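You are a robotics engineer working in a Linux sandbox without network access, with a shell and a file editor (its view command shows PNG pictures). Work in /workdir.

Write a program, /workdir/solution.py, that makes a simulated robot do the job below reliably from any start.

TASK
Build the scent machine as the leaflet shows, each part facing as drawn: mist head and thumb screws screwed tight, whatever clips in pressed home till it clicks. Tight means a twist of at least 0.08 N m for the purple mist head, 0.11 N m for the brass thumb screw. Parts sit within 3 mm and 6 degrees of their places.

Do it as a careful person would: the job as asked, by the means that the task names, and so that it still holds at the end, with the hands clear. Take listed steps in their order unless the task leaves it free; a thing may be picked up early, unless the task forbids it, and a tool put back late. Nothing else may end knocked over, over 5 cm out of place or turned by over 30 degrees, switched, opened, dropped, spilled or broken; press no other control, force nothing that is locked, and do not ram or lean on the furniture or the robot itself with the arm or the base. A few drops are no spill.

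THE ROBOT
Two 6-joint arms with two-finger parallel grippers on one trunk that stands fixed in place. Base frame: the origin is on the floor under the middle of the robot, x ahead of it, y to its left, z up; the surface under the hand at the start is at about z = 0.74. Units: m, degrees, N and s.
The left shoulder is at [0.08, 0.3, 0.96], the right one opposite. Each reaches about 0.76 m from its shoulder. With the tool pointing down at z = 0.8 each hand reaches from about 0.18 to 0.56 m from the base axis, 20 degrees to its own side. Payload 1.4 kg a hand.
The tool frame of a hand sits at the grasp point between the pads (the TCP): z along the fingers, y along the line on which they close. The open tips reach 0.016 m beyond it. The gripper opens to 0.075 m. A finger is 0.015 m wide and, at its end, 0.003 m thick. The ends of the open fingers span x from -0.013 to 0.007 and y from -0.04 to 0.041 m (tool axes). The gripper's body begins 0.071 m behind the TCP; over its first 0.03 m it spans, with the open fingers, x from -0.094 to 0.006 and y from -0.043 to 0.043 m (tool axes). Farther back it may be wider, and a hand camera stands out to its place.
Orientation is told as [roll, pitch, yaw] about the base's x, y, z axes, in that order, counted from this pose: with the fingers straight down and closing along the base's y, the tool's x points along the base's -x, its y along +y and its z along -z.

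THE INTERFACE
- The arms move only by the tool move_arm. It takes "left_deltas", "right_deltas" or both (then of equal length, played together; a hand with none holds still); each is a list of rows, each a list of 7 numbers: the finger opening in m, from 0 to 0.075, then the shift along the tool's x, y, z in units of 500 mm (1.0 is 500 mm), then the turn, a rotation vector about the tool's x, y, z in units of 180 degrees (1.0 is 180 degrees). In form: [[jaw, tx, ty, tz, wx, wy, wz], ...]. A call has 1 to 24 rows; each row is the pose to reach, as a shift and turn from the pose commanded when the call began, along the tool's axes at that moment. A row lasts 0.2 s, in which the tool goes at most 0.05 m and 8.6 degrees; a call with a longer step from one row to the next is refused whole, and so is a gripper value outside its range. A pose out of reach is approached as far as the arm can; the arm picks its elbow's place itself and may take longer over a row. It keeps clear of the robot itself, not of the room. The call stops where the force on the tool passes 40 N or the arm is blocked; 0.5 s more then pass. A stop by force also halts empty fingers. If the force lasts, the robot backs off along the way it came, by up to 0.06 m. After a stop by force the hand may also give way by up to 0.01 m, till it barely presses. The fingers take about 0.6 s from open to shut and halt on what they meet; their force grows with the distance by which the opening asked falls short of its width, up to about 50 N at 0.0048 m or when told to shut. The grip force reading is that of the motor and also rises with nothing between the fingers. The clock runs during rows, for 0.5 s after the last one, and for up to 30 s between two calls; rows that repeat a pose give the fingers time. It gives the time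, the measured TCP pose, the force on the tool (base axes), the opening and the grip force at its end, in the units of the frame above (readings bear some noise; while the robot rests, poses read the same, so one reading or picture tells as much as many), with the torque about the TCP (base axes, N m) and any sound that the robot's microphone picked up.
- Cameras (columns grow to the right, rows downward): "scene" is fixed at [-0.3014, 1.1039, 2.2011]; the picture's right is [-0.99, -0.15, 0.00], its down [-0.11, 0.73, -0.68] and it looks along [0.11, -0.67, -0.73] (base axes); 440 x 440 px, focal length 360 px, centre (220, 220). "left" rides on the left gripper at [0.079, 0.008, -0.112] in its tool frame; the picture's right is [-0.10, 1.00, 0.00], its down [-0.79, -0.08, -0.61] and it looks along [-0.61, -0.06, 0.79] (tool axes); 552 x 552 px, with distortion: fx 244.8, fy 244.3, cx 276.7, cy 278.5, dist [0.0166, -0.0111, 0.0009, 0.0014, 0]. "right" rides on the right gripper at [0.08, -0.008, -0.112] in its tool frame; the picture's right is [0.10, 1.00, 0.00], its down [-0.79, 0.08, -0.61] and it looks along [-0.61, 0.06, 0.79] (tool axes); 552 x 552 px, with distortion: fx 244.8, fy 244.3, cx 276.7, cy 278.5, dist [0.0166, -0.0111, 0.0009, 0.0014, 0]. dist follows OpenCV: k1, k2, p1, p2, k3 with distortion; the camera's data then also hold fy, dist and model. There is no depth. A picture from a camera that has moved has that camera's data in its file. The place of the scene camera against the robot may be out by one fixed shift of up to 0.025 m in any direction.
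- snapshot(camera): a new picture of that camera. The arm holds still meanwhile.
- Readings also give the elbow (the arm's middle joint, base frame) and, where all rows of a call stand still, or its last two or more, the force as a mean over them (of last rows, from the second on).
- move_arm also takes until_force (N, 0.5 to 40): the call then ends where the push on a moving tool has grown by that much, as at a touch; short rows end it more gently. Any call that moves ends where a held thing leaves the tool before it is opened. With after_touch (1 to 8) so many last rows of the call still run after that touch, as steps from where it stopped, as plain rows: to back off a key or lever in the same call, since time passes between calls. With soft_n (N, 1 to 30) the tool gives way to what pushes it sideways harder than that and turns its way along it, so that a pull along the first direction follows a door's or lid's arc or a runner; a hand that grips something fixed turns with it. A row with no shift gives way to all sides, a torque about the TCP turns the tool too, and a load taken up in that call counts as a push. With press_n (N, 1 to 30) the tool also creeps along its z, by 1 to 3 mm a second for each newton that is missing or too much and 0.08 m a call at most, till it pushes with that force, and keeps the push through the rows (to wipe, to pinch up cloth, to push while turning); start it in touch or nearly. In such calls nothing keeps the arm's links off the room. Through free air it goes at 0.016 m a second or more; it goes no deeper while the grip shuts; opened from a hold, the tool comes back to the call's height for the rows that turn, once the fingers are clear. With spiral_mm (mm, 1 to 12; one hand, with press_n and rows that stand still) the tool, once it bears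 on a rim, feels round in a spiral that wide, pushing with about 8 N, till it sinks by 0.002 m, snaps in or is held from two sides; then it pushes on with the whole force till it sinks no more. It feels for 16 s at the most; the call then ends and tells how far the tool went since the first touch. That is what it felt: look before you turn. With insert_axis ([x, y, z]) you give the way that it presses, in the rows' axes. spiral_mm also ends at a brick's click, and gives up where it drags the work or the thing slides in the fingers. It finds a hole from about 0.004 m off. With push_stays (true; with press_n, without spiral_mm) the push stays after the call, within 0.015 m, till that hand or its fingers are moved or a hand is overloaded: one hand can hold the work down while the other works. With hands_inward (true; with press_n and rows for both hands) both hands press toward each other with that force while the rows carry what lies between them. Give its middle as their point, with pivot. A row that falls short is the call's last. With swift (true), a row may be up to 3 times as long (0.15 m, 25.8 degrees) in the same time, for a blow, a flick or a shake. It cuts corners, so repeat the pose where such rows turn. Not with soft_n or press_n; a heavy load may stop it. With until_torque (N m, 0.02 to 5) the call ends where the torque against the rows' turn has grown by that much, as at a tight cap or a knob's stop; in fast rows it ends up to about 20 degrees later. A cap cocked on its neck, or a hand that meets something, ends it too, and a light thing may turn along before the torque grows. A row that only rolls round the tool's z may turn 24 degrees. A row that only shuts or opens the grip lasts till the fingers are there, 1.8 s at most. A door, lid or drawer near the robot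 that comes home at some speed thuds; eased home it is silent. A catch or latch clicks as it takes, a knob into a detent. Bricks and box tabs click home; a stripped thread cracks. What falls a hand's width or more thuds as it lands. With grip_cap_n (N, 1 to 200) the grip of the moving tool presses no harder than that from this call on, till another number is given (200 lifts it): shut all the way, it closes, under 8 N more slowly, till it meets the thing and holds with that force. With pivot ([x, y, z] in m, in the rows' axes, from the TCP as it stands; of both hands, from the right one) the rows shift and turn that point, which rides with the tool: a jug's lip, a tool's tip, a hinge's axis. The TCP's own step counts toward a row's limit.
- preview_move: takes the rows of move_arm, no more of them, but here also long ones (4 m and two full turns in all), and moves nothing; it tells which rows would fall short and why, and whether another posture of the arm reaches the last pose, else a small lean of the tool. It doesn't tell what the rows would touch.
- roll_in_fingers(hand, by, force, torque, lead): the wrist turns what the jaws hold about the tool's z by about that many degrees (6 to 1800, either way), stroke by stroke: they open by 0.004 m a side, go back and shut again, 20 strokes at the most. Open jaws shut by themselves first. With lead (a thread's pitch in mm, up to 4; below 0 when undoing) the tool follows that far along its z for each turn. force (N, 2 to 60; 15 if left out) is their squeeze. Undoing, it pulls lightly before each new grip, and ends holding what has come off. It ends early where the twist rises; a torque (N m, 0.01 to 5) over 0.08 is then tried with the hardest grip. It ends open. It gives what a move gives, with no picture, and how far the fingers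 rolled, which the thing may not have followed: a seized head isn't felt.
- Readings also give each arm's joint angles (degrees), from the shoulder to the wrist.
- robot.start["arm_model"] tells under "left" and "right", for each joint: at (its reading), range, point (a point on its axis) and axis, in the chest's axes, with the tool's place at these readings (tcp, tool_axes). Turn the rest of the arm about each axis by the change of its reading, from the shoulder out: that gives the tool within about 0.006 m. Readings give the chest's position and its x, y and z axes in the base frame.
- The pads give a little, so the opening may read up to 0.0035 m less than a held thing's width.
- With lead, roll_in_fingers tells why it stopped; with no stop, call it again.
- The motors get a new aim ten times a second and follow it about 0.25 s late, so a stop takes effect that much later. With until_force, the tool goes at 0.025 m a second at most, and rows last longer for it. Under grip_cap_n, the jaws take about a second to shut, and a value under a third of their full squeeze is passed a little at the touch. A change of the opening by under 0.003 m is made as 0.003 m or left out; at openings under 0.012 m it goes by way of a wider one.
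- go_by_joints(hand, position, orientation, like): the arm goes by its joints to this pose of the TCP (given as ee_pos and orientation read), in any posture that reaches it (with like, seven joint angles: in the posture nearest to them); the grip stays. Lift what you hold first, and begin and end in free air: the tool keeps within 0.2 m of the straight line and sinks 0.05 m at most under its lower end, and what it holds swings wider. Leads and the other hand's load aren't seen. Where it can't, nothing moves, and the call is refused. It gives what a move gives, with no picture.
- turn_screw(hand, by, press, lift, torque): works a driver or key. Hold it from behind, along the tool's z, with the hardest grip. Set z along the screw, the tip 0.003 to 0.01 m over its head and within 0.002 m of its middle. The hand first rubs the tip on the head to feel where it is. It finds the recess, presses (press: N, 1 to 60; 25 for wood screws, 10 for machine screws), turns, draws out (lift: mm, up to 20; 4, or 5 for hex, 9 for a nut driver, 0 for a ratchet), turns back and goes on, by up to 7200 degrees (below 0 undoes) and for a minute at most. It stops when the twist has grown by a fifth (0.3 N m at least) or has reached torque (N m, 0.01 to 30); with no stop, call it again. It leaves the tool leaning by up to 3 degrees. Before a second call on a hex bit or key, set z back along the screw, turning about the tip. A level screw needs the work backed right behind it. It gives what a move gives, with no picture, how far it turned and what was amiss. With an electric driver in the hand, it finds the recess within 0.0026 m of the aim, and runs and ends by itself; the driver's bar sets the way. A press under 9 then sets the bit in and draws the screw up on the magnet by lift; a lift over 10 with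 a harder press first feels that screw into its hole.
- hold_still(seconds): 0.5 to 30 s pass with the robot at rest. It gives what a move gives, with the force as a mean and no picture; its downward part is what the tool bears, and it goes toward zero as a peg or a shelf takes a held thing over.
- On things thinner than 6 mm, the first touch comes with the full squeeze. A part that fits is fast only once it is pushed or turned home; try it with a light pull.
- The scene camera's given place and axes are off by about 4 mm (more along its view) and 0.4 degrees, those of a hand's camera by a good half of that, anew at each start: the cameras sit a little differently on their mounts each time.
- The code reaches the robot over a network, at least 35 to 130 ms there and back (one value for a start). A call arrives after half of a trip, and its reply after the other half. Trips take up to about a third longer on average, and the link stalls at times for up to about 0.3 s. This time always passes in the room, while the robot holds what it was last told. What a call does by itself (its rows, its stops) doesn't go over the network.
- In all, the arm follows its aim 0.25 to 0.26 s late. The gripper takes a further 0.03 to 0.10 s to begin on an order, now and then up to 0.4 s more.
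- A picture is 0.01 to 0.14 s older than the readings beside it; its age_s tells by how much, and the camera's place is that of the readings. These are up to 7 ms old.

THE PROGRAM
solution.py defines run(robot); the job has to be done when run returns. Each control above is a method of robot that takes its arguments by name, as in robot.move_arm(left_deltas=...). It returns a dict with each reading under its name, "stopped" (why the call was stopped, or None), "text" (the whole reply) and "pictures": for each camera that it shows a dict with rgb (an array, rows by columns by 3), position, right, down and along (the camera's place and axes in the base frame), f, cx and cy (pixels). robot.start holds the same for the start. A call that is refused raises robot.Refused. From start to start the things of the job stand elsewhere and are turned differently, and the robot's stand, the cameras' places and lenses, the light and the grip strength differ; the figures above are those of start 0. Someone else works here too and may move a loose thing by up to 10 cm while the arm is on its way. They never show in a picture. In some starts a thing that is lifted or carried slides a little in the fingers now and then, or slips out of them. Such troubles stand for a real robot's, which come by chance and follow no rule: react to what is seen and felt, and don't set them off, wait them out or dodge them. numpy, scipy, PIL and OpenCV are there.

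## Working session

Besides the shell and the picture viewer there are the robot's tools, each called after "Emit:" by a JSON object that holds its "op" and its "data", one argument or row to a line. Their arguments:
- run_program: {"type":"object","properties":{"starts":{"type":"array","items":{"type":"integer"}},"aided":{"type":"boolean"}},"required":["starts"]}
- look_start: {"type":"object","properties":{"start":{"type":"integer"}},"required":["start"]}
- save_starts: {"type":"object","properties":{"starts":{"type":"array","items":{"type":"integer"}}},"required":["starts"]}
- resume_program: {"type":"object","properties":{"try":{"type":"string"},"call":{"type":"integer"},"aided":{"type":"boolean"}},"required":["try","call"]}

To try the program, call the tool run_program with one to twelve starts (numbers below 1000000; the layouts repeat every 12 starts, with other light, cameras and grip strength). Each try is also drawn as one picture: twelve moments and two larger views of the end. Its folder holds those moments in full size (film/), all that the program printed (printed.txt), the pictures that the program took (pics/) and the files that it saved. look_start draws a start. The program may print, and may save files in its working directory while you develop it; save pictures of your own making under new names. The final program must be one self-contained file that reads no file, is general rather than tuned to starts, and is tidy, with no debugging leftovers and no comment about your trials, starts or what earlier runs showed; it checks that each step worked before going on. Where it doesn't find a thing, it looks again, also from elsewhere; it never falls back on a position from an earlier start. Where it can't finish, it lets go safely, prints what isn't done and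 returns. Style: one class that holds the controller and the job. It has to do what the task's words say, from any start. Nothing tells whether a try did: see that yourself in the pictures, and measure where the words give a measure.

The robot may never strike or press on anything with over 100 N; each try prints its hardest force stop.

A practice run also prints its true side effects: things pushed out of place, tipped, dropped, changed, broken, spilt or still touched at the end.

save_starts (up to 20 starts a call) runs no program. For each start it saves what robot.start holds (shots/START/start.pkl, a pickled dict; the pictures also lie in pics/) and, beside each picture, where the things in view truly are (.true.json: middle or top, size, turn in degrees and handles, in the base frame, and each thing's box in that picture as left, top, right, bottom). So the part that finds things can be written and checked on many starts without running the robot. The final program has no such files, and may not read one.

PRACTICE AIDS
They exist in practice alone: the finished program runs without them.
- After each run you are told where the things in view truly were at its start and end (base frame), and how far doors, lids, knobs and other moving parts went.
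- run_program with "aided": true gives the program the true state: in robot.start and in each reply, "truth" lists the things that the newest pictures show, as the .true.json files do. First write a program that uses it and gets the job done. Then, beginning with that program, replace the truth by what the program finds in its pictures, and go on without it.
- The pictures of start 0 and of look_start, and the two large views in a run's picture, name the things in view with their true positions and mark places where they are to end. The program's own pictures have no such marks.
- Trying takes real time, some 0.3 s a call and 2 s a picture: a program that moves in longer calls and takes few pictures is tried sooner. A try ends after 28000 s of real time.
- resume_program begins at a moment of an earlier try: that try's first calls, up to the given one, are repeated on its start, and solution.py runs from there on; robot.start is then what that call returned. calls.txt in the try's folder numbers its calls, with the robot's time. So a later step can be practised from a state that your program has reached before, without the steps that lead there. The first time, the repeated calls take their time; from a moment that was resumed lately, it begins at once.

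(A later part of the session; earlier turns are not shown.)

Emit:
{"op": "resume_program", "data": {
  "try": "053_start95",
  "call": 1142,
  "aided": true
}}

```text
start 95: the program ran to its end; ended at 2618 s after 363 calls; force stops 0; side effects: sm screw is still touched; picture: runs/054_start95/film.png
truly, at the start (base frame, m): scent machine chassis middle [0.587, 0.073, 0.784], turned -116.0 degrees; black fan middle [0.572, -0.387, 0.746], turned 6.0 degrees; yellow air filter middle [0.453, -0.225, 0.768], turned -90.0 degrees; air pump middle [0.597, -0.138, 0.771], turned -80.0 degrees; square oil bottle middle [0.657, -0.304, 0.769], turned 72.0 degrees; white suction tube middle [0.415, -0.221, 0.773], turned 169.0 degrees; white cover middle [0.622, 0.385, 0.794], turned -90.0 degrees; blue cell middle [0.521, 0.528, 0.747], turned 10.0 degrees; blue cell middle [0.452, 0.288, 0.753], turned -99.0 degrees; blue cell middle [0.565, 0.235, 0.747], turned 177.0 degrees; blue cell middle [0.419, 0.553, 0.747], turned -140.0 degrees; red cell strap middle [0.517, 0.33, 0.751], turned 0.0 degrees; green circuit card middle [0.551, -0.119, 0.75], turned -41.0 degrees; orange air bridge middle [0.509, -0.166, 0.753], turned -104.0 degrees; purple mist head middle [0.479, -0.303, 0.761], turned 25.0 degrees; brass thumb screw middle [0.462, -0.371, 0.752], turned 155.0 degrees
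truly, at the end (base frame, m): scent machine chassis middle [0.437, 0.036, 0.784], turned -90.0 degrees; white cover middle [0.438, 0.037, 0.791], turned -90.0 degrees; purple mist head middle [0.462, -0.032, 0.804], turned -95.0 degrees; brass thumb screw middle [0.462, -0.371, 0.752], turned 155.0 degrees; brass thumb screw middle [0.489, 0.07, 0.857], turned 56.0 degrees; silver nozzle middle [0.47, 0.385, 0.755], turned 96.0 degrees; black timer wheel middle [0.396, 0.456, 0.747], turned -63.0 degrees; machine fittings board middle [0.553, -0.226, 0.763], turned -90.0 degrees; machine parts board middle [0.557, 0.377, 0.745], turned -89.0 degrees; scent machine leaflet middle [0.878, 0.104, 0.873], turned -106.0 degrees
A [1. 1.] l0 12.3 None -> 10.5 17s
B [-1. -3.] l0 9.2 None -> 8.3 17s
C [-1.  1.] l0 10.7 r1.3/10.4 r3.8/9.5 r2.4/9.9 r4.9/9.5 r1.1/9.9 r5.5/9.5 -> 9.5 31s
D [-2. -2.] l0 8.2 r2.5/9.5 r1.1/8.9 r2.7/9.6 r3.4/9.3 r1.7/9.6 r3.8/9.2 -> 9.2 31s
A [ 1. -3.] l0 8.8 None -> 7.8 17s
B [ 4. -1.] l0 10.8 None -> 8.6 17s
C [-1. -1.] l0 9.4 r1.0/9.7 r3.4/9.0 r1.3/9.7 r4.7/9.2 r1.6/9.6 r5.6/9.5 -> 9.5 31s
D [ 4. -3.] l0 12.5 r1.0/12.8 r2.6/11.9 r2.1/11.9 r2.2/11.9 r2.9/12.2 r5.4/12.1 -> 12.1 31s
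A [ 0. -4.] l0 10.1 None -> 8.8 17s
B [2. 1.] l0 10.7 None -> 8.2 17s
C [ 2. -5.] l0 11.2 r1.1/10.8 r2.3/10.5 r1.5/11.1 r4.2/10.3 r2.2/10.1 r4.5/10.6 -> 10.6 31s
D [ 2. -3.] l0 10.8 r1.3/11.0 r2.3/10.4 r1.2/11.3 r2.9/10.5 r2.6/11.1 r3.6/11.1 -> 11.1 31s
A [1. 1.] l0 11.8 None -> 8.7 17s
B [-1.  0.] l0 10.2 None -> 9.2 17s
C [ 3. -1.] l0 10.0 r1.1/9.7 r2.5/9.4 r1.9/10.0 r2.8/9.5 r2.7/9.4 r3.2/9.4 -> 9.4 31s
D [ 1. -5.] l0 11.6 r0.9/11.1 r2.7/10.4 r1.0/11.4 r4.0/10.5 r3.6/10.2 r5.5/10.7 -> 10.7 31s
A [ 3. -1.] l0 11.3 None -> 8.2 18s
B [-1. -2.] l0 10.4 None -> 9.1 17s
C [ 3. -3.] l0 10.1 r1.0/10.0 r2.7/9.5 r1.9/10.0 r2.6/9.6 r2.1/9.9 r3.2/10.1 -> 10.1 31s
D [ 2. -3.] l0 10.5 r2.6/10.8 r1.8/10.3 r1.8/10.7 r4.6/10.2 r3.5/10.6 r5.2/10.1 -> 10.1 31s
```

```bash
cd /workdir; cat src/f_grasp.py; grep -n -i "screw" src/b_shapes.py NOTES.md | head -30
```

```text
# ---------------------------------------------------------------- the leaflet, and ways to hold its parts


def step_of(kind, x, y, z, rim, rest=0.0, drop=0.0, tip=0.0, clips=False, pushes=0, twist=0.0, thread=0.0):
    """A part's place on the chassis, and its fastening: a clip, or a thread of so many degrees and that twist in N m.

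    rim, rest and drop are heights above that place: where the part first meets its seat, where
    it lies till it is fastened, and from where it may be let go. A part that has a snug pocket
    is tipped by that angle to find it. One that clips is pushed so many times while it is still
    held, and only then left to the fingertips.
    """
    return SimpleNamespace(kind=kind, place=at(x, y, z), rim=rim, rest=rest, drop=drop, tip=tip, clips=clips,
                           pushes=pushes, twist=twist, thread=thread)


STEPS = [step_of("cell", -74.9, y, 23.2, 12.5, 6, 5.5, tip=5, clips=True) for y in (-38.25, 38.25, -12.75, 12.75)] + [
    step_of("card", 66, -20, 27, 8.5, 4.5, 3, tip=6, clips=True, pushes=9),
    step_of("strap", -75, 0, 35.5, 7, 1.5, clips=True, pushes=2),
    step_of("filter", -8, -46, 24, 12, drop=3, tip=6),
    step_of("fan", -8, -22, 24, 12, drop=3, tip=6),
    step_of("bottle", 68, 25, 27, 12, tip=7),
    step_of("pump", -12, 18, 29, 12, tip=8),
    step_of("tube", 68, 25, 35, 38.5, drop=12),
    step_of("bridge", 5, 18, 54, 7, 1, clips=True, pushes=2),
    step_of("mist head", 68, 25, 64, 18.5, 6, 6, twist=0.08, thread=720),
    step_of("cover", 0, 0, 3, 86, tip=3),
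    *(step_of("screw", x, y, 79, 13, 4, 7, twist=0.11, thread=2185) for x, y in SCREW_POSTS),
    step_of("wheel", 45, -47, 87, 8, 2.5, 2, clips=True, pushes=2),
    step_of("nozzle", 68, 25, 89, 8.5, 5.5, 1, clips=True, pushes=4),
]
ALL_ROUND = np.arange(0, 360, 10)
ROUND, HALF_TURN = about("z", ALL_ROUND), about("z", [0, 180])
OVER = about("x", [0, 180])
EITHER_WAY = (HALF_TURN[:, None] @ OVER).reshape(-1, 4, 4)
# The turns by which a part may be taken for itself.
SYMMETRY = {kind: ROUND for kind in ("pump", "tube", "mist head", "screw", "wheel", "nozzle")} | {
    "cell": about("x", ALL_ROUND), "strap": HALF_TURN, "filter": EITHER_WAY,
    "fan": np.r_[EITHER_WAY, EITHER_WAY @ about("y", 90)],
    "bottle": ROUND[::9], "bridge": HALF_TURN, "card": ROUND[:1], "cover": ROUND[:1], "chassis": ROUND[:1]}
# Parts whose top the cameras cannot tell from their other sides, and the turns that they miss.
LOOK_ALIKE = {"strap": OVER, "wheel": OVER, "filter": OVER, "fan": SYMMETRY["fan"]}
# Where a part may be pinched: the closing axis, the width, the point between the pads, and a price.
PINCHES = {
    "cell": [("y", 14.5, (x, 0, 0), abs(x) / 8) for x in (-14, 0, 14)] + [("x", 49.5, (0, 0, 0), 1.5)],
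    "card": [("x", 50, (0, 0, z), 0) for z in (-10, 1, 12)] + [("z", 38, (x, 0, 0), 0.5) for x in (-16, 0, 16)],
    "strap": [("x", 16, (0, y, 1), abs(y) / 30) for y in (-25, 0, 25)] + [("z", 10, (0, y, 0), 1) for y in (-25, 25)],
    "fan": [("y", 12, (0, 0, 13), 0), ("x", 40, (0, 0, 12), 0.2), ("x", 40, (0, 0, -12), 0.2)],
    "filter": [("y", 8, (0, 0, 13), 0), ("x", 40, (0, 0, 12), 0.2), ("x", 40, (0, 0, -12), 0.2)],
    "bottle": [("y", 35, (0, 0, 3), 0), ("y", 35, (0, 0, -12), 0.5), ("y", 17.5, (0, 0, 18), 1.5)],
    "pump": [("y", 27, (0, 0, 8), 0), ("y", 27, (0, 0, -14), 0.5), ("z", 50, (0, 0, 0), 2)],
    "tube": [("y", 14, (0, 0, 19.5), 0), ("y", 5.6, (0, 0, 0), 1), ("y", 5.6, (0, 0, -14), 1.2)],
    "bridge": [("y", 14, (x, 0, 0), abs(x) / 30) for x in (-14, 0, 14)]
              + [("z", 14, (x, 0, 0), 0.3) for x in (-16, 0, 16)] + [("x", 50, (0, 0, 0), 0.5)],
    "mist head": [("y", 30, (0, 0, 2), 0), ("y", 30, (0, 0, -13), 0.3), ("z", 47.4, (0, 0, 0), 2)],
    "screw": [("y", 20, (0, 0, 7), 0), ("y", 4.8, (0, 0, -6), 1), ("z", 11, (0, 7, 6.5), 1.5)],
    "wheel": [("y", 22, (0, 0, 1), 0), ("z", 14, (0, 6, 0), 1)],
    "nozzle": [("y", 22, (0, 0, -3), 0)],
    "cover": [("y", 14.7, (-2, -5, 88), 0), ("x", 59, (-2, -5, 88), 0.5)],
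    "chassis": [],
}
KNURLS = {"mist head": (15, 30, 30), "screw": (20, 20, 200)}  # for screwing: the TCP's height, the width, the grip
APPROACH = 28.0  # the last stretch to a part runs along the fingers
SIGHT_LINE = np.linspace([79, 0, -112 - APPROACH], [0, 0, 8], 16)[:-2]  # from the camera, before that stretch
ASIDE = 110.0  # how far to their own sides the hands wait before and after they meet
HANDOVER_PRICE = 3.0
RELAY_PRICE = 2.0
STUBBY = "wheel", "nozzle"  # best taken from straight above, and passed on by way of the table
FAINT = "bottle", "tube", "mist head"  # their outlines tell little about their distance
ELBOW_ROOM = 24.0  # parts nearer than this to where the chassis is to stand are set aside first
FOOT = skin([box(230, 135, 0, 0.1, None)], 20)  # points under the chassis
EMPTY = 1.5  # fingers that shut closer than this hold nothing
PAD = -1.5  # the middle of the pads in the tool's x


@lru_cache
def grasps_of(kind):
    """The ways to pinch a part: tool poses in the part's axes, with their widths and prices."""
    frames = [(at(*point) @ {"x": about("z", 90), "y": np.eye(4), "z": about("x", 90)}[axis], width, price)
              for axis, width, point, price in PINCHES[kind]]
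    if kind == "chassis":
        # Off its middle, the chassis swings in the fingers unless they close toward that middle.
        frames = [(at(x, y, z) @ about("z", np.degrees(np.arctan2(y, x)) + skew), width,
                   np.hypot(x, y) / 100 * (2 + abs(skew - 90) / 7))
                  for x, y, z, width in ((22, 18, 36, 12), (-34, 48, 60, 13), (45, -47, 58, 12))
                  for skew in range(0, 180, 15)]
    poses, widths, prices = [], [], []
    for frame, width, price in frames:
        for depth, extra in ((2, 0), (7, 0.1), (11, 0.4), (13, 1.2)):
            T = (frame @ about("y", ALL_ROUND)[:, None] @ HALF_TURN @ at(-PAD, 0, -depth)).reshape(-1, 4, 4)
            near, far = hand_points(width + 3)
            T = T[depth_in(SHAPES[kind], apply(T, near[::2])).max(1) < -0.5]
            T = T[depth_in(SHAPES[kind], apply(T, far[far[:, 2] > -70][::2])).max(1) < -1.5]
            poses, widths, prices = poses + list(T), widths + [width] * len(T), prices + [price + extra] * len(T)
    return SimpleNamespace(poses=np.array(poses), widths=np.array(widths), prices=np.array(prices))


@lru_cache
def meeting_poses(hand):
    """Poses over the middle of the table in which a hand may hold something out to the other one."""
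    *pose, spin = (a.ravel() for a in np.meshgrid((400, 460, 520), (-50, 0, 50), (150, 190, 230), np.arange(-150, -20, 20),
                                                  np.arange(15, 110, 15), np.arange(0, 360, 15)))
    return hand_pose(hand, *pose) @ about("z", spin)


def way_to_meet(hand, T, count):
    """So many poses on the way by which a hand leaves a meeting at T: back along the fingers, then to its own side."""
    return np.array([at(y=SIDE[hand] * y) @ T @ at(z=-APPROACH - 12) for y in np.linspace(0, ASIDE, count)])


def on_tray(T, thing):
    return (np.abs((inv(T) @ thing.T)[:2, 3]) < [130, 140]).all()


def on_front_half(T, thing):
    return on_tray(T, thing) and (inv(T) @ thing.T)[1, 3] < 30


def beside_chassis(T, part):
    """The gap between a part and the chassis at each pose."""
    return (np.abs(apply(inv(T) @ part.T, part.shape.corners)[..., :2]) - [115, 67.5]).max(-1).min(-1)
src/b_shapes.py:4:SCREW_POSTS = (-34, 48), (96, -48)
src/b_shapes.py:14:    for x, y in SCREW_POSTS:
src/b_shapes.py:39:    holes = [(6.3, x, y) for x, y in SCREW_POSTS] + [(8, 45, -47), (12.8, 68, 25)]
src/b_shapes.py:61:    "screw": solid([cylinder(4.8, -12, 1, "brass"), cylinder(20, 1, 12, "brass")]),
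src/b_shapes.py:71:    "bridge": about("x", [0]), "mist head": about("x", [90, 0, 180]), "screw": about("x", [0, 90, 180]),
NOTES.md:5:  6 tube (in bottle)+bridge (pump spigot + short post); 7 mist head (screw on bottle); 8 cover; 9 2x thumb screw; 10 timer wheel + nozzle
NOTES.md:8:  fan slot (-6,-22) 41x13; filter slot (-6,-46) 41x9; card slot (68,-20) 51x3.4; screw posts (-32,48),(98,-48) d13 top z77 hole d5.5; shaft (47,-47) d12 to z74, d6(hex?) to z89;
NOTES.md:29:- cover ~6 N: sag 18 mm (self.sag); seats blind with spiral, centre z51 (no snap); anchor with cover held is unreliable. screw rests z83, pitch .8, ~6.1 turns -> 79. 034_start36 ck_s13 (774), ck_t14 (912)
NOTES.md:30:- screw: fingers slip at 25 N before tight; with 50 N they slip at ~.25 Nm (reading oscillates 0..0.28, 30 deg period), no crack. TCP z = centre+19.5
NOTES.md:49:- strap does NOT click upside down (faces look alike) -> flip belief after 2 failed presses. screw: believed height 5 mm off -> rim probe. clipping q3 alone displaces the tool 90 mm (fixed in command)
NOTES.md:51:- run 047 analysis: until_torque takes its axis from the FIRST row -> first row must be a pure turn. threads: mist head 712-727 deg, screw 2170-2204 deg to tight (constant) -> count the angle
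```

```bash
cd /workdir; cat src/r_job.py
```

```text
    # ------------------------------------------------------------ fitting a part

    def plan_return(self, hand, part, first, prices, last):
        """The cheapest way to turn a part by passing it to the other hand and back: its cost, first grasp and passes."""
        grasps = grasps_of(part.kind)
        fingers = grasps.poses[:, :3, 2]
        untried = prices + 2 * (fingers @ fingers[[first.argmin(), last.argmin()]].T).max(1)
        for _ in range(16):
            away = np.add(*apart(grasps.poses, grasps.poses[untried.argmin()]))
            between = np.where(away < 12, prices, np.inf)
            back = self.plan_handover(OTHER[hand], part, grasps, between, last)
            between = np.where(np.arange(len(prices)) == (back and back.first), 0, np.inf)
            out = back and self.plan_handover(hand, part, grasps, first, between)
            if out:
                return out.cost + back.cost + 2 * HANDOVER_PRICE, hand, out.first, [prices + away / 3, last], None
            untried[away < 25] = np.inf
        return np.inf, hand, 0, None, None

    def plan_relay(self, hand, part, first, last):
        """Ways to stand a part where the other hand can take it: for each, its cost, first grasp and spot."""
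        for *spot, _ in self.free_spots(part, [370, 0], 25)[:10]:
            T = at(*spot) @ at(z=-part.shape.corners[:, 2].min()) @ ROUND
            down, up = (prices + self.offers(h, part, T, [(8, 0), (4, 0.8)], upright=3).cost
                        for h, prices in ((hand, first), (OTHER[hand], last)))
            yield down.min() + up.min() + RELAY_PRICE, hand, down.argmin(), None, T

    def plan_install(self, part, step, shake):
        """The cheapest way to get a part into its place: the hand that takes it, its grasp, and the passes.

        Each pass to the other hand is given by the prices of that hand's grasps. The passes are
        None where the part is only taken up, to be laid down, on that spot if one is given, and taken anew.
        """
        def cheapest():
            return min(plans, key=lambda plan: plan[0])

        grasps, turns, lifts = grasps_of(part.kind), part.turns, np.unique([0, step.drop])
        prices = grasps.prices + shake * self.rng.random(len(grasps.prices))
        goals = (at(z=lifts)[:, None] @ self.chassis.T @ step.place @ turns).reshape(-1, 4, 4)
        early = np.repeat(lifts > 0, len(turns)) * (1.8 if step.pushes else 0.3)
        there = {hand: self.offers(hand, part, goals, [(4, 0), (2, 0.5)], early, 1 + 10 * step.twist, rise=step.rim + 38)
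                 for hand in SIDE}
        last = {hand: prices + there[hand].cost for hand in SIDE}
        for bold in (False, True):
            here, plans = self.ways_to_take(part, bold), []
            first = {hand: prices + here[hand].cost + np.maximum(here[hand].cost - 6, 0) for hand in SIDE}
            for hand in SIDE:
                direct = first[hand] + there[hand].cost
                plans.append((direct.min(), hand, direct.argmin(), [], None))
                plans.append((first[hand].min() + 20, hand, first[hand].argmin(), None, None))
            for hand in SIDE if part.kind in STUBBY and part.T[2, 2] > 0.9 else ():
                if first[hand].min() + last[OTHER[hand]].min() + RELAY_PRICE < cheapest()[0]:
                    plans += self.plan_relay(hand, part, first[hand], last[OTHER[hand]])
            for hand in SIDE if part.kind not in HEAVY else ():
                if first[hand].min() + last[OTHER[hand]].min() + HANDOVER_PRICE < cheapest()[0]:
                    passing = self.plan_handover(hand, part, grasps, first[hand], last[OTHER[hand]])
                    if passing:
                        plans.append((passing.cost + HANDOVER_PRICE, hand, passing.first, [last[OTHER[hand]]], None))
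                if first[hand].min() + last[hand].min() + 3 * HANDOVER_PRICE < cheapest()[0]:
                    plans.append(self.plan_return(hand, part, first[hand], prices, last[hand]))
            cost, hand, g, passes, spot = cheapest()
            if cost < 8:
                break
        self.note("plan", part.kind, cost, "bold" * bold, hand, passes and len(passes) if spot is None else spot[0, :2, 3], grasps.widths[g], grasps.poses[g][:3, 3], "tilts", slope(-here[hand].tool[g][:3, 2]), slope(-there[hand].tool[g][:3, 2]), "z", there[hand].pose[g][2, 3], [round(p[0], 1) for p in plans])  #DBG
        return SimpleNamespace(cost=cost, hand=hand, g=g, passes=passes, spot=spot, here=here[hand], there=there,
                               stand=self.chassis.T)

    def install(self, part, step, shake):
        """Picks a part up, passes it from hand to hand if need be, and lowers it into its place."""
        plan = self.plan_install(part, step, shake)
        hand, g, drift = plan.hand, plan.g, np.eye(4)
        if not np.isfinite(plan.cost):
            self.drag(part)
            raise Trouble("there was no way to take the " + part.kind)
        if part is self.cover and plan.passes is not None:  # once it is held, the cover hides the chassis
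            self.travel(hand, at(z=45) @ plan.there[hand].tool[g], JAW_OPEN)
            self.register(hand, 5)
            self.register(hand)
            drift = self.drift[hand]
        self.pick(hand, part, plan.here, g)
        if plan.passes is None:
            self.put_down(hand, plan.spot)
            raise Trouble("the %s has to be taken in another way" % part.kind)
        for prices in plan.passes:
            g, hand = self.hand_over(hand, part, prices), OTHER[hand]
        place = inv(plan.stand) @ plan.there[hand].pose[g]
        place[2, 3], part.turned = step.place[2, 3], 0.0
        self.seat(hand, part, step, place, plan.there[hand].jaw[g], drift)

    def seat(self, hand, part, step, place, jaw, drift):
        """Brings the held part over its place on the chassis, feels it in, pushes it home if it clips and lets go."""
        def over(lift):
            return at(z=lift) @ self.chassis.T @ place @ inv(part.grip)

        def look(doubt):
            self.check_held(hand, self.view_from(hand) if part is self.cover else self.register(hand, doubt))

        def fits_at(lift):
            T = at(z=lift) @ self.chassis.T @ place @ part.turns @ inv(part.grip)
            return np.isfinite(self.strain(hand, T, step.rim, 0) + crowding(self.room(), T, part.width, 2))

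        def come_over():
            self.travel(hand, over(step.rim + 32))
            self.drift[hand] = drift
            look(5)

        come_over()
        aside, pushes = np.zeros(2), 0
        for attempt in range(max(5, step.pushes)):
            fitting = fits_at(step.drop + 3)
            if not fitting.any():
                raise Trouble("the %s cannot be put in as it is held" % part.kind)
            if not fitting[0]:
                place = place @ min(part.turns[fitting], key=lambda turn: apart(turn, np.eye(4))[1])
                come_over()
            self.steer(hand, over(step.rim + 10))
            for _ in range(2):
                look(1)
                self.settle(hand, at(*aside) @ over(step.rim + 5), 0.6, 5)
            self.true(part.kind)  #DBG
            if step.kind == "screw":
                self.touch_beside(hand, part, step)
                self.settle(hand, at(*aside) @ over(step.rim + 4), 0.6, 5)
                self.true(part.kind)  #DBG
            grip = part.grip
            went_in = self.edge_in(hand, part, step, place) if step.tip else self.feel_in(hand, part, step)
            if went_in and pushes < step.pushes and fits_at(1)[0]:
                went_in, pushes = self.push_home(hand, part.grip[:3, 3]), pushes + 1
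            if went_in and (self.clicks or self.in_line(hand, part, step, place, attempt < 3)):
                self.let_go(hand, jaw)
                return
            self.relax(hand)
            self.lift_out(hand, step.rim + 20 - self.lift_of(hand, step))
            look(4)
            # Where the rim has tipped the part in the fingers, the next try goes toward its lower side.
            tipped = step_between(self.tool(hand) @ grip, part.T)[3:5]
            aside = tipped[::-1] * [1, -1] if norm(tipped) > 4 else self.rng.normal(size=2) * (attempt > 0)
            aside = 1.2 * unit(aside)
        part.misfits = part.kind == "wheel" and not pushes
        raise Trouble("the %s does not go in" % part.kind)

    def in_line(self, hand, part, step, place, by_sight):
        """Whether the held part has gone down in its place, and not beside it or askew."""
        goal = self.chassis.T @ place
        off = step_between(goal, self.tool(hand) @ part.grip)
        if by_sight and part is not self.cover:
            view = self.view_from(hand)
            fit = self.see_held(hand, view, False)
            self.picture(view, part, fit.T, "line")  #DBG
            off = step_between(goal, fit.T) if fit.slid else off
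        self.note("in line", part.kind, off)  #DBG
        return norm(off[:2]) < 6.5 and off[2] < max(step.rest, step.drop) + 7 and norm(off[3:5]) < 12

    def lift_of(self, hand, step):
        """How far the held part is above its place."""
        self.note("lift", step_between(self.chassis.T @ step.place, self.tool(hand) @ self.held[hand].grip)[:3])  #DBG
        return (self.tool(hand) @ self.held[hand].grip)[2, 3] - step.place[2, 3]

    def gauge(self, hand, part, step):
        """Corrects the grip on a part that bears on its rim, along the line of sight: the camera judges distance worst."""
        sight = unit(self.mount[hand][:3, 3] - part.grip[:3, 3])
        error = np.clip(step.rim - self.lift_of(hand, step), -5, 5) * (self.tool(hand)[2, :3] @ sight)
        part.grip, part.gripped = (at(*error * sight) @ grip for grip in (part.grip, part.gripped))

    def touch_beside(self, hand, part, step):
        """Touches the cover beside a hole with the held part, to learn at what height the hole begins."""
        start = at(*9 * unit((self.chassis.T - part.T)[:2, 3])) @ self.tool(hand)
        self.steer(hand, start)
        self.touch_down(hand)
        self.gauge(hand, part, step)
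        self.drift[hand] = at(z=step.rim - self.lift_of(hand, step)) @ self.drift[hand]
        self.relax(hand)
        self.slide(hand, at(z=6) @ self.tool(hand), 3.0)

    def feel_in(self, hand, part, step):
        """Lowers the held part onto its peg or into its hole, feeling round if need be; tells whether it went in."""
        low = max(step.rest, step.drop)
        for _ in range(3):
            self.touch_down(hand)
            self.bear_down(hand, self.tool(hand), 7, part.grip[:3, 3])
            if self.clicks or self.lift_of(hand, step) < step.rest + 0.2 * min(step.rim - step.rest, 13):
                return True
            down = -self.tool(hand)[2, :3]
            self.send(hand, np.array([self.aim[hand]] * 6), press_n=7, spiral_mm=6, insert_axis=down.tolist())
            sank, lift = self.reading["stopped"], self.lift_of(hand, step)
            self.relax(hand)
            if not sank or lift < low + 5:
                return lift < low + (5 if sank else 0.3 * min(step.rim - low, 13))
        return False

    def edge_in(self, hand, part, step, place):
        """Lowers the held part into its pocket, one end first where it meets the rim; tells whether it went in."""
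        low = max(step.rest, step.drop) + 2 * (part is self.cover)
        self.touch_down(hand)
        lift = self.lift_of(hand, step)
        if self.clicks or lift < low + 0.25 * min(step.rim - low, 13):
            return True
        if part is not self.cover:
            self.gauge(hand, part, step)
        low += min(0.4 * (step.rim - low), 4.5)
        for _ in range(3):
            before = self.lift_of(hand, step)
            self.dip_and_slide(hand, part, place, step.tip)
            self.touch_down(hand)
            lift = self.lift_of(hand, step)
            if self.clicks or lift < low or lift > before - 5:
                break
        return self.clicks or lift < low

    def dip_and_slide(self, hand, part, place, tip):
        """Tips the held part, sweeps its low end sideways till that dips in, slides it up to the end and levels it."""
        def end_at(side):
            corners = apply(place, part.shape.corners)
            return at(side * (side * corners[:, 0]).max(), place[1, 3], corners[:, 2].min())

        def poses(side, along, across, swivel, tip, lift=0.0):
            end, middle = end_at(side), at(*place[:3, 3])
            lift += (self.tool(hand) @ part.grip @ inv(place) @ end - end)[2, 3]
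            return (self.chassis.T @ at(inward * side * along, across, lift) @ end @ about("y", side * tip) @ inv(end)
                    @ middle @ about("z", swivel) @ inv(middle) @ place @ inv(part.grip))

        def price(side):
            T = poses(side, np.array([-short, 2]), 0, 0, tip)
            hemmed_in = np.minimum(crowding(self.room(), T, part.width), 4)
            return (self.strain(hand, T, 10, 0) + hemmed_in).max() + 1.5 * self.rng.random()

        def wave(count, rows):
            return np.sin(2 * np.pi * count * np.arange(1, rows + 1) / rows)

        inward, short, far = (-1, 6, 9) if part is self.cover else (1, 4.5, 14)  # the tool trails by much of that
        side = min((-1, 1), key=price)
        point = (part.grip @ inv(place) @ end_at(side))[:3, 3]
        start = poses(side, -short, 0, 0, tip, 5)
        self.slide(hand, at(z=5) @ self.tool(hand), 4.0)
        self.steer(hand, start, 3.0)
        self.settle(hand, start, 1.0, 2)
        self.touch_down(hand)
        self.note("dip", side, step_between(self.chassis.T @ place, self.tool(hand) @ part.grip))  #DBG
        for along, across, swivel, tips, force in (
                (-short, wave(1.5, 71) * np.linspace(short + 6, short, 71), 0, tip, 4),
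                (np.linspace(-short, far, 23), 3 * wave(3, 23), 1.5 * wave(2, 23), tip, 3),
                (np.linspace(far, far - 5, 23), 3 * wave(3, 23), 1.5 * wave(2, 23), np.linspace(tip, 0, 23), 3)):
            self.lean(hand, poses(side, along, across, swivel, tips), force, point)
            self.note("slid", step_between(self.chassis.T @ place, self.tool(hand) @ part.grip))  #DBG
        self.relax(hand)

    def push_home(self, hand, point):
        """Pushes down ever harder till there is a click, unless the tool slides off; tells whether it clicked."""
        start = self.tool(hand)
        for force in (13, 19, 25, 31):
            if self.clicks or apart(start, self.tool(hand))[0] > 14:
                break
            try:
                self.bear_down(hand, start, force, point)
            except Trouble:  # the robot ends a push that it takes for a collision
                self.relax(hand)
                break
        return self.clicks > 0

    def is_in(self, part, step):
        """Looks from two sides whether a part sits in its place, and notes it if so."""
        part.place = None
        if part.T is None or norm((part.T - self.chassis.T @ step.place)[:2, 3]) > 15:
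            return False
        places = step.place @ SYMMETRY[part.kind]
        place = places[apart(self.chassis.T @ places, part.T)[1].argmin()]
        hand, views = min(SIDE, key=self.parked.get), []
        for _ in range(2):
            T = self.viewpoint(hand, (self.chassis.T @ place)[:3, 3] + [0, 0, 6 + 45 * (part is self.cover)], views, 140, part)
            if T is not None:
                self.travel(hand, T, JAW_OPEN)
            before = self.chassis.T
            view = self.view_from(hand) if part is self.cover else self.register(hand, 3)
            for earlier in views:
                earlier.T = self.chassis.T @ inv(before) @ earlier.T
            views.append(view)
        goal = self.chassis.T @ place
        fits = [self.judge(part, views, at(z=lift) @ goal, spread([1.5, 1.5, 2.5], 3))
                for lift in np.arange(0, min(step.rim, 16) + 1, 3.5)]
        if part is not self.cover:
            for tip in (12, 0), (-12, 0), (0, 12), (0, -12):
                fits.append(self.judge(part, views, nudged(goal, [0, 0, 5, *tip, 0]), spread(3, 5)))
                fits[-1].merit -= 0.04
            fits.append(self.refit(part, views, at(z=4) @ goal, spread(3, 8)))
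            fits[-1].merit -= 0.04
        fit = max(fits, key=lambda fit: fit.merit)
        off, part.T = step_between(goal, fit.T), fit.T
        if len(part.turns) > 8:
            axis = goal[:3, 0 if part.kind == "cell" else 2]
            off[3:] -= axis * (axis @ off[3:])
        self.note("is_in", part.kind, fit.merit, fit.support, off)  #DBG
        self.true(part.kind)  #DBG
        for view in views: self.picture(view, part, fit.T, "in")  #DBG
        shift, turn, lift = (6, 2, 8) if part is self.cover else (3, 7, step.rest + 2.5)
        if fit.merit > 0.5 and norm(off[:2]) < shift and norm(off[3:]) < turn and off[2] < lift:
            part.T, part.place, part.lift = goal, place, off[2]
        return part.place is not None

    def point_at(self, part, T):
        """Brings a hand's shut fingertips over the origin of T, on top of a part; gives it and its pose from T."""
        yaw, pitch, spin = (a.ravel() for a in np.meshgrid(np.arange(0, 360, 15), (0, 15, 30, -15, 42, 54), (0, 90, -90)))
        tips = at(np.where(spin, 1, np.where(pitch > 0, 3, -1)), 0, -16)
        poses = about("z", yaw) @ about("y", -pitch) @ DOWN @ about("z", spin) @ tips
        T, across = T @ poses, 2 * np.abs(poses[:, 0, 0]) * (part.kind in ("cell", "card"))
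        price = (crowding(self.room(part), at(z=2) @ T, 0) + across + np.abs(pitch) / 20 + np.abs(spin) / 30
                 + 0.3 * self.rng.random(len(T)))
        cost = {hand: price + self.strain(hand, T) + self.parked[hand]
                + np.abs(self.reach(hand, T)[0] - self.joints(hand)).max(1) / 200 for hand in SIDE}
        hand = min(SIDE, key=lambda hand: cost[hand].min())
        if not np.isfinite(cost[hand].min()):
            raise Trouble("the fingertips cannot get at the " + part.kind)
        self.set_jaw(hand, 0, grip_cap_n=15)
        self.travel(hand, at(z=25) @ T[cost[hand].argmin()])
        return hand, poses[cost[hand].argmin()]

    def drag(self, part):
        """Draws a part that cannot be taken where it lies toward the open, with the fingertips on top of it."""
        points = apply(part.T, hull_points(part.kind))
        ways = np.linspace(0, 35, 16)[:, None, None] * ROUND[:, :3, 0]
        room = distance_transform_edt(self.table & (self.room(part)[1] < points[:, 2].min() + 4))
        ends = points + ways[:, :, None]
        gain = np.minimum(height(room, ends), 30) - norm(ends[..., :2] - [420, 0], axis=-1) / 4
        top = at(*part.T[:2, 3], height(widened(relief_of([part]), 3), part.T[:3, 3]))
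        hand, pose = self.point_at(part, top)
        self.look(hand, part)
        self.settle(hand, at(z=5) @ top @ pose, 1.0, 4)
        self.touch_down(hand)
        way = at(*ways[:, gain.mean((0, 2)).argmax()].T)
        self.lean(hand, way @ self.tool(hand), 3, np.array([0, 0, 16.0]))
        part.T = way[-3] @ part.T
        self.relax(hand)
        self.slide(hand, at(z=30) @ self.tool(hand))

    def press(self, part):
        """Presses a part home with the shut fingertips, till it clicks."""
        top = at(*part.place[:2, 3], apply(part.place, part.shape.corners)[:, 2].max() + max(part.lift, 0))
        hand, pose = self.point_at(part, self.chassis.T @ top)
        pose = top @ pose
        self.register(hand, 4)
        self.steer(hand, at(z=9) @ self.chassis.T @ pose)
        self.register(hand)
        self.settle(hand, at(z=5) @ self.chassis.T @ pose, 0.8, 5)
        self.touch_down(hand)
        self.note("touched", step_between(self.chassis.T @ pose, self.tool(hand)))  #DBG
        if (self.tool(hand) - self.chassis.T @ pose)[2, 3] > -12:
            self.push_home(hand, np.array([0, 0, 16.0]))
        self.relax(hand)
        self.slide(hand, at(z=25) @ self.tool(hand))
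        if not self.clicks:
            raise Trouble("the %s did not click" % part.kind)

    def twist(self, hand, part, angles, torque):
        """Turns a gripped part clockwise through these angles; tells whether that much torque stopped it."""
        self.relax(hand)
        start = self.tool(hand)
        axis = at(*apply(start, np.array([[PAD, 0, 12]]))[0])
        poses = at(z=-np.minimum(angles / 7.5, 4)) @ axis @ about("z", -angles) @ inv(axis) @ start
        self.send(hand, self.command(hand, poses), until_torque=torque)
        stopped = "torque" in (self.reading["stopped"] or "")
        part.turned += apart(start, self.tool(hand))[1]
        self.note("turned", apart(start, self.tool(hand))[1], self.tool(hand)[2, 3] - part.T[2, 3], self.reading[hand + "_torque"])  #DBG
        self.relax(hand)
        return stopped

    def tighten(self, part, step):
        """Screws a part in, half a turn at a time, till it holds more than its twist in two grips running.

        Far from the shoulder, the hand leans. A part that is all the way down, and still lets the
        hand go round, slips in the fingers, which takes more than its twist too.
        """
        def arc(hand, lean):
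            T = at(*part.T[:3, 3] + [0, 0, z - 12]) @ about("z", -np.arange(0, 720, 7.5)) @ DOWN
            T = T @ about("y", -lean) @ at(-PAD, 0, -12)
            q, spare = self.reach(hand, T)
            runs = np.array([np.cumprod(spare[k:k + 24] > 5).sum() for k in range(48)])
            k = np.argmax(runs - np.abs(SIDE[hand] * q[:48, 5] - 88) / 1000)
            return T[k:k + runs[k]], runs[k] - lean / 3 + np.min(spare[k:k + max(runs[k], 1)], initial=16) / 4

        z, width, force = KNURLS[part.kind]
        hand, lean = max(product(SIDE, (0, 6, 12)), key=lambda way: arc(*way)[1])
        T, stopped, firm = arc(hand, lean)[0], False, 0
        self.note("arc", hand, lean, len(T), [round(arc(hand, a)[1], 1) for a in (0, 6, 12)])  #DBG
        if len(T) < 7:
            raise Trouble("the %s is too far off to be turned" % part.kind)
        self.travel(hand, at(z=25) @ T[0], width + 14)
        self.register(hand, 5)
        for _ in range(int(step.thread / 7.5 / (len(T) - 1)) + 10):
            self.register(hand)
            T, to_go = arc(hand, lean)[0], step.thread - part.turned
            if len(T) < 6:
                break
            self.steer(hand, T[0], 3)
            self.settle(hand, T[0], 1.0)
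            self.shut(hand, part, width, force)
            # The joints' friction may stop a brisk stroke, so only slow ones count as a test.
            slow = stopped or -70 < to_go < 35
            angles = np.arange(1, 25) * 1.5 if slow else np.arange(1, len(T)) * 7.5
            angles = angles[slow | (to_go < 0) | (angles < to_go - 15)]
            stopped = self.twist(hand, part, angles, (1.8 if slow else 1.15) * step.twist)
            firm = firm + 1 if slow and stopped else 0
            self.set_jaw(hand, width + 14)
            if firm == 2 or part.turned > step.thread + 400:
                break
            self.play(hand, self.command(hand, at(z=3) @ T[apart(T, self.tool(hand))[1].argmin()::-1]))
        self.slide(hand, at(z=30) @ self.tool(hand))
        beyond = part.turned - step.thread
        if not (self.is_in(part, step) and part.lift < (2 if beyond > -60 else 0.3) and (firm == 2 or beyond > 400)):
            raise Trouble("the %s is not tight" % part.kind)

    # ------------------------------------------------------------ the job

    def next_part(self, kind):
        """A loose part of this kind, freshly located; of several, the least tried, and then the highest."""
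        if kind == "cover":
            self.locate_large(self.cover)
            return self.cover
        loose = [part for part in self.parts if part.kind == kind and part.place is None]
        part = min(loose, key=lambda part: (np.inf, 0) if part.T is None else (
            len(part.tries) * (beside_chassis(self.chassis.T, part) > 0), -part.T[2, 3]))
        self.locate(part)
        if kind in ("strap", "wheel") and part.misfits:  # these go on one way up only
            part.T, part.misfits = part.T @ OVER[1], 0
        part.tries.append(part.T)
        return part

    def complete(self, step):
        """Carries out one step of the leaflet, starting over from what is seen whenever something goes wrong."""
        part, presses = None, 0
        for attempt in range(24):
            try:
                if attempt:
                    self.recover()
                if part and self.is_in(part, step) and presses > 1 and (part.lift > 2 or step.kind == "strap"):
                    part.place, part.misfits = None, part.lift <= 2
                if part is None or part.place is None:
                    part, presses = self.next_part(step.kind), 0
                    self.install(part, step, 0.4 * min(attempt, 6))
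                    if not self.is_in(part, step):
                        raise Trouble("the %s does not sit in its place" % step.kind)
                if step.clips and not self.clicks:
                    presses += 1
                    self.press(part)
                if step.twist:
                    self.tighten(part, step)
                return
            except MISHAPS as trouble:
                self.note("TROUBLE", trouble, "" if isinstance(trouble, Trouble) else "EXC " + __import__("traceback").format_exc()[-700:])  #DBG
                print("Starting over, since %s." % trouble)
        raise Trouble("the %s could not be fitted" % step.kind)

    def prepare(self):
        """Takes stock and, if it can, brings the chassis within easy reach."""
        self.take_stock()
        for attempt in range(3):
            try:
                if attempt:
                    self.recover()
                return self.bring_chassis()
            except MISHAPS as trouble:
                self.note("TROUBLE", trouble)  #DBG
                print("Starting over, since %s." % trouble)
        self.recover()

    def stand_clear(self):
        """Takes both hands away from the work, empty."""
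        for attempt in range(3):
            try:
                if attempt or any(self.held.values()):
                    self.machine_known = True
                    self.recover()
                for hand in sorted(SIDE, key=self.parked.get):
                    self.park(hand)
                return
            except MISHAPS as trouble:
                print("Standing clear again, since %s." % trouble)

    def build(self):
        todo = list(STEPS)
        try:
            self.prepare()
            while todo:
                self.complete(todo[0])
                todo.pop(0)
            print("The scent machine is built.")
        except MISHAPS as trouble:
            print("Giving up, since %s. Not done: %s." % (trouble, ", ".join(step.kind for step in todo)))
        self.stand_clear()


def run(robot):
    ScentMachineBuilder(robot).build()
```

View /workdir/runs/054_start95/film.png

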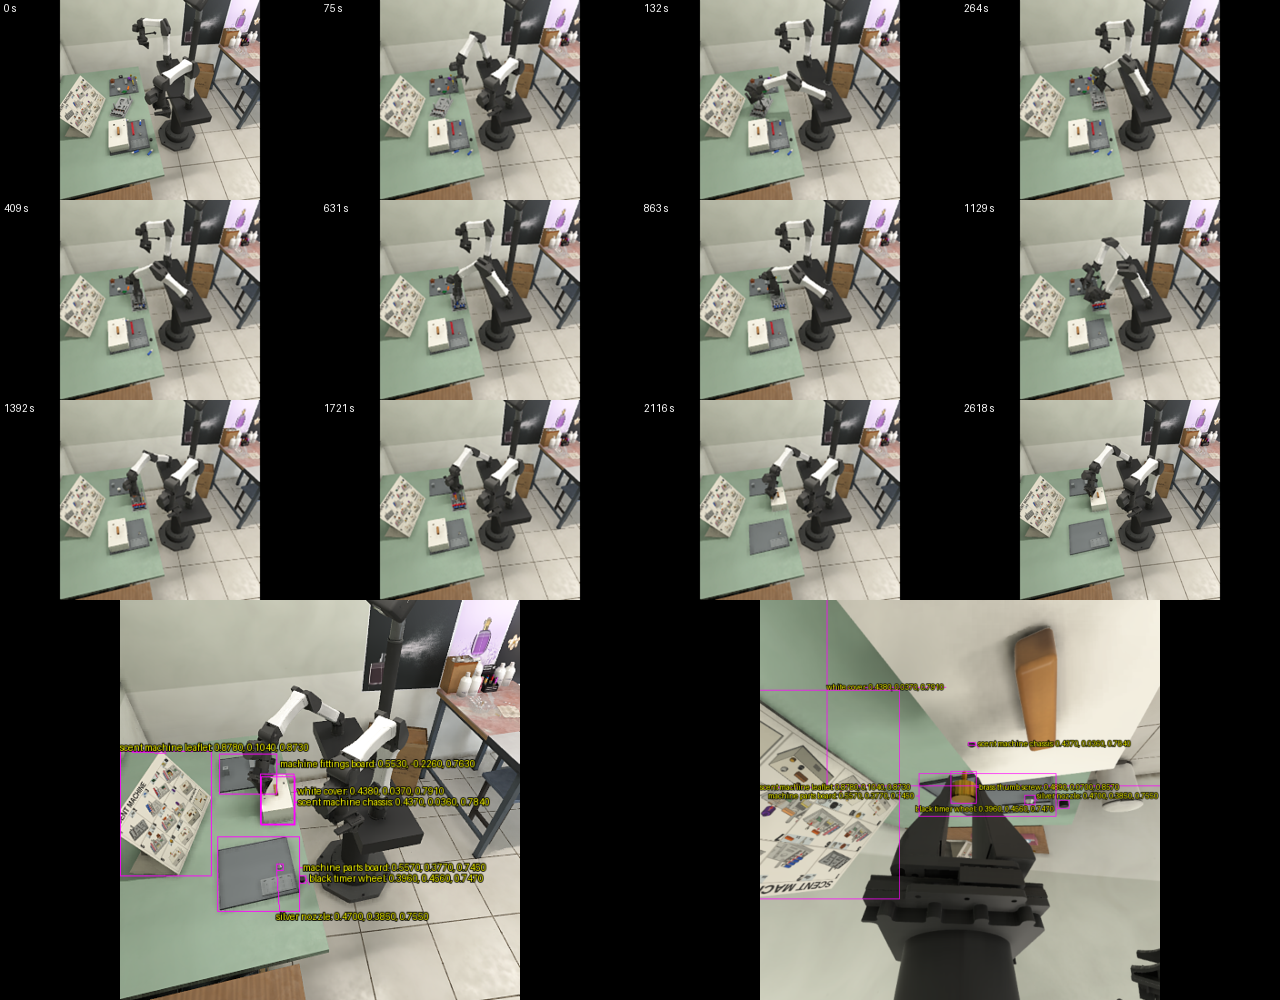

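```bash
cd /workdir; ls runs/054_start95/ runs/054_start95/pics | head -30; ls runs/054_start95/pics | wc -l; grep -v -E 'settled|anchor|register|vote|spot|rose' runs/054_start95/log.txt | head -70 | cut -c1-200; cat dev/lg.py
```

```text
runs/054_start95/:
c
calls.txt
ck_s14.pkl
film
film.png
log.txt
pics
printed.txt
solution.py

runs/054_start95/pics:
1203_left.json
1203_left.png
1206_right.json
1206_right.png
1208_right.json
1208_right.png
1210_right.json
1210_right.png
1216_right.json
1216_right.png
1218_right.json
1218_right.png
1221_right.json
1221_right.png
1223_right.json
1223_right.png
1229_right.json
1229_right.png
138
  CHECKPOINT s14 call 1142 clock 1863 real 0 cpu 1
  STEP 14 screw
#1143 t1867 move_arm l {'left_deltas': 18} F[0.3, 0.3, 0.3] w74.5 g0 
#1144 t1870 move_arm r {'right_deltas': 9} F[0.5, 0.1, 0.9] w74.9 g0 
  snap #1145 right
#1146 t1873 move_arm r {'right_deltas': 13} F[1.2, -0.4, -0.4] w74.9 g0 
  snap #1147 right
  examine screw 1.19 0.85 [ 1.88 -0.69 -1.62  0.5  -0.28 -0.34]
    anew (1.23, 0.87, ([  2.19,  -0.69,  -1.96,  -2.06,   0.28, 131.75]))
  plan screw 2.70  right [] 20.00 [-4.8   0.   12.31] tilts 30.45 30.00 z 86.00 [inf, inf, 2.7, 20.0]
  raised [ True  True  True]
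#1148 t1878 move_arm r {'right_deltas': 13} F[-0.3, 0.8, 1.3] w36.0 g0 
  snap #1149 right
  before screw 1.20 0.87 [-1.56  1.55  0.38  1.43  1.19  0.13]
#1150 t1880 move_arm r {'right_deltas': 2} F[-0.2, 0.1, 0.7] w36.0 g0 
#1151 t1881 move_arm r {'right_deltas': 4} F[-1.8, 0.1, 1.1] w36.0 g0 
#1152 t1882 move_arm r {'right_deltas': 2} F[-2.8, 0.8, 1.7] w36.0 g0 
#1153 t1883 move_arm r {'right_deltas': 2, 'grip_cap_n': 45} F[0.3, -0.7, 1.4] w18.5 g46 
#1154 t1885 move_arm r {'right_deltas': 6} F[0.7, -0.4, -2.3] w18.5 g45 
  snap #1155 right
  held screw 1.30 0.80 0.36 0.19 [ 0.33  0.18  0.08 -0.11 -0.01  0.01]
  held screw 4 12 1.19 0.83 [-1.88  0.31 -1.88 -0.42 -1.64  0.06]
#1156 t1886 move_arm r {'right_deltas': 2} F[0.0, 0.7, -1.6] w18.5 g46 
  snap #1157 right
#1158 t1888 move_arm r {'right_deltas': 2} F[0.0, 0.0, 0.5] w18.5 g45 
  held screw 4 12 1.17 0.80 [-1.81  0.28 -1.98 -0.46 -1.84 -0.03]
  held screw 1.30 0.80 0.35 0.18 [ 0.3   0.22  0.03 -0.13 -0.01  0.01]
  held screw 4 1.50 1.20 0.83 [-1.76  0.28 -2.04 -0.4  -1.52 -0.04]
  HELD screw slid 1.20 [-1.76  0.28 -2.04 -0.4  -1.52 -0.04]
#1159 t1893 move_arm r {'right_deltas': 21} F[1.8, 1.6, 0.2] w18.5 g45 
  snap #1160 right
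  held screw 1.30 0.80 1.29 0.84 [ 0.35  0.01 -0.45  0.12  0.3  -0.08]
  held screw 4 12 1.28 0.83 [ 0.31  0.04 -0.36  0.25  0.54 -0.23]
  HELD screw  1.29 [ 0.35  0.01 -0.45  0.12  0.3  -0.08]
#1161 t1895 move_arm r {'right_deltas': 4} F[0.4, 0.1, 0.9] w18.5 g45 
  snap #1162 right
  held screw 1.30 0.80 1.30 0.84 [ 0.2   0.01 -0.26  0.08  0.15 -0.05]
  held screw 4 12 1.29 0.83 [ 0.2   0.02 -0.24  0.17  0.31 -0.12]
  held screw 1.30 0.80 1.32 0.85 [ 0.43  0.01 -0.56  0.2   0.43 -0.14]
  HELD screw  1.32 [ 0.43  0.01 -0.56  0.2   0.43 -0.14]
#1163 t1896 move_arm r {'right_deltas': 3} F[-2.2, -1.8, -0.3] w18.5 g45 
#1164 t1897 move_arm r {'right_deltas': 1} F[0.4, -0.5, 0.4] w18.5 g45 
#1165 t1898 move_arm r {'right_deltas': 1} F[0.3, -0.6, -0.5] w18.5 g46 
#1166 t1899 move_arm r {'right_deltas': 1} F[-1.2, -0.9, -1.2] w18.5 g46 
#1167 t1899 move_arm r {'right_deltas': 1} F[-1.0, -1.2, -0.6] w18.5 g45 
  snap #1168 right
  held screw 1.30 0.80 1.31 0.84 [ 0.29  0.04 -0.41  0.03  0.22 -0.04]
  held screw 4 12 1.29 0.82 [ 0.27  0.05 -0.35  0.08  0.42 -0.11]
  held screw 1.30 0.80 1.33 0.86 [ 0.54  0.01 -0.72  0.22  0.52 -0.16]
  HELD screw  1.33 [ 0.54  0.01 -0.72  0.22  0.52 -0.16]
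#1169 t1900 move_arm r {'right_deltas': 1} F[-2.2, -2.5, 0.3] w18.5 g45 
#1170 t1901 move_arm r {'right_deltas': 1} F[-6.6, -3.6, -0.4] w18.5 g46 
#1171 t1902 move_arm r {'right_deltas': 1} F[-2.0, -1.4, -0.4] w18.5 g45 
#1172 t1903 move_arm r {'right_deltas': 1} F[1.0, 1.6, -0.2] w18.5 g46 
#1173 t1904 move_arm r {'right_deltas': 1} F[-1.3, -1.2, -0.2] w18.5 g45 
  TRUE(ch) screw [-31.  46.  98.] yaw 147 tilt 3.0
#1174 t1905 move_arm r {'right_deltas': 2} F[5.8, 4.5, -0.3] w18.5 g46 
#1175 t1906 move_arm r {'right_deltas': 2} F[2.5, 1.5, 0.9] w18.5 g45 
#1176 t1907 move_arm r {'right_deltas': 2} F[-0.1, -0.1, 2.8] w18.5 g46 
  lift [-6.14 -5.82 10.33]
  lift [-6.65 -6.81 10.93]
#1177 t1908 go_by_joints r {} F[1.9, 0.7, -0.2] w18.5 g46 
#1178 t1909 move_arm r {'right_deltas': 3} F[-0.5, 0.1, -1.1] w18.5 g45 
#1179 t1910 move_arm r {'right_deltas': 5} F[-5.2, -5.0, -0.4] w18.5 g45 
#1180 t1912 move_arm r {'right_deltas': 3} F[-1.6, 0.2, 0.6] w18.5 g45 
#1181 t1912 move_arm r {'right_deltas': 1} F[-0.1, -0.2, 0.3] w18.5 g46 
  TRUE(ch) screw [-32.  46.  95.] yaw 147 tilt 3.0
#1182 t1913 move_arm r {'right_deltas': 1} F[-1.7, -1.7, -1.6] w18.5 g45 
#1183 t1914 move_arm r {'right_deltas': 1} F[-4.8, -3.6, -0.9] w18.5 g46 
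#1184 t1915 move_arm r {'right_deltas': 1} F[1.0, 0.8, 0.7] w18.5 g45 
"""lg.py run lo hi [regex to skip] : log lines of calls lo..hi, plain moves left out; tiles the crops of that span"""
import sys,glob,re,cv2,numpy as np
d=sorted(glob.glob('/workdir/runs/%s*'%sys.argv[1]))[-1];lo,hi=int(sys.argv[2]),int(sys.argv[3]);n=0
skip=sys.argv[4] if len(sys.argv)>4 else '^$'
for l in open(d+'/log.txt'):
    l=l.rstrip();m=re.match(r'#(\d+)|  snap #(\d+)',l)
    if m:n=int(m.group(1) or m.group(2))
    if not lo<=n<=hi or l.startswith('  snap') or re.search(skip,l):continue
    if re.match(r"#\d+ t\d+ (move_arm . \{'\w+': \d+\}|go_to.*|go_by_joints . \{\}) F\[[^]]*\] w[-\d.]+ g[-\d]+ *$",l):continue
    l=re.sub(r"'?(left|right)_deltas'?: ",'n',l).replace("'",'').replace('move_arm ','').replace('stopped in row','row').replace('it sank and bears again, or is held from two sides','SANK')
    l=re.sub(r'(\d\.\d)\d+(?=[ \]])',r'\1',l) if '[' in l and not l.startswith('#') and not re.match(r'  (held|before|is_in|register|examine)',l) else l
    print(('' if l.startswith('#') else '%d'%n)+re.sub(r' +',' ',l)[:200])
F=[f for f in sorted(glob.glob(d+'/c/*.png')) if lo<=int(f.split('/')[-1][:4])<=hi][:18]
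if F:
    ims=[cv2.imread(f) for f in F];c=min(len(ims),6)
    while len(ims)%c:ims.append(ims[0]*0)
    cv2.imwrite('/workdir/pics/m.png',np.vstack([np.hstack(ims[i:i+c]) for i in range(0,len(ims),c)]))
```

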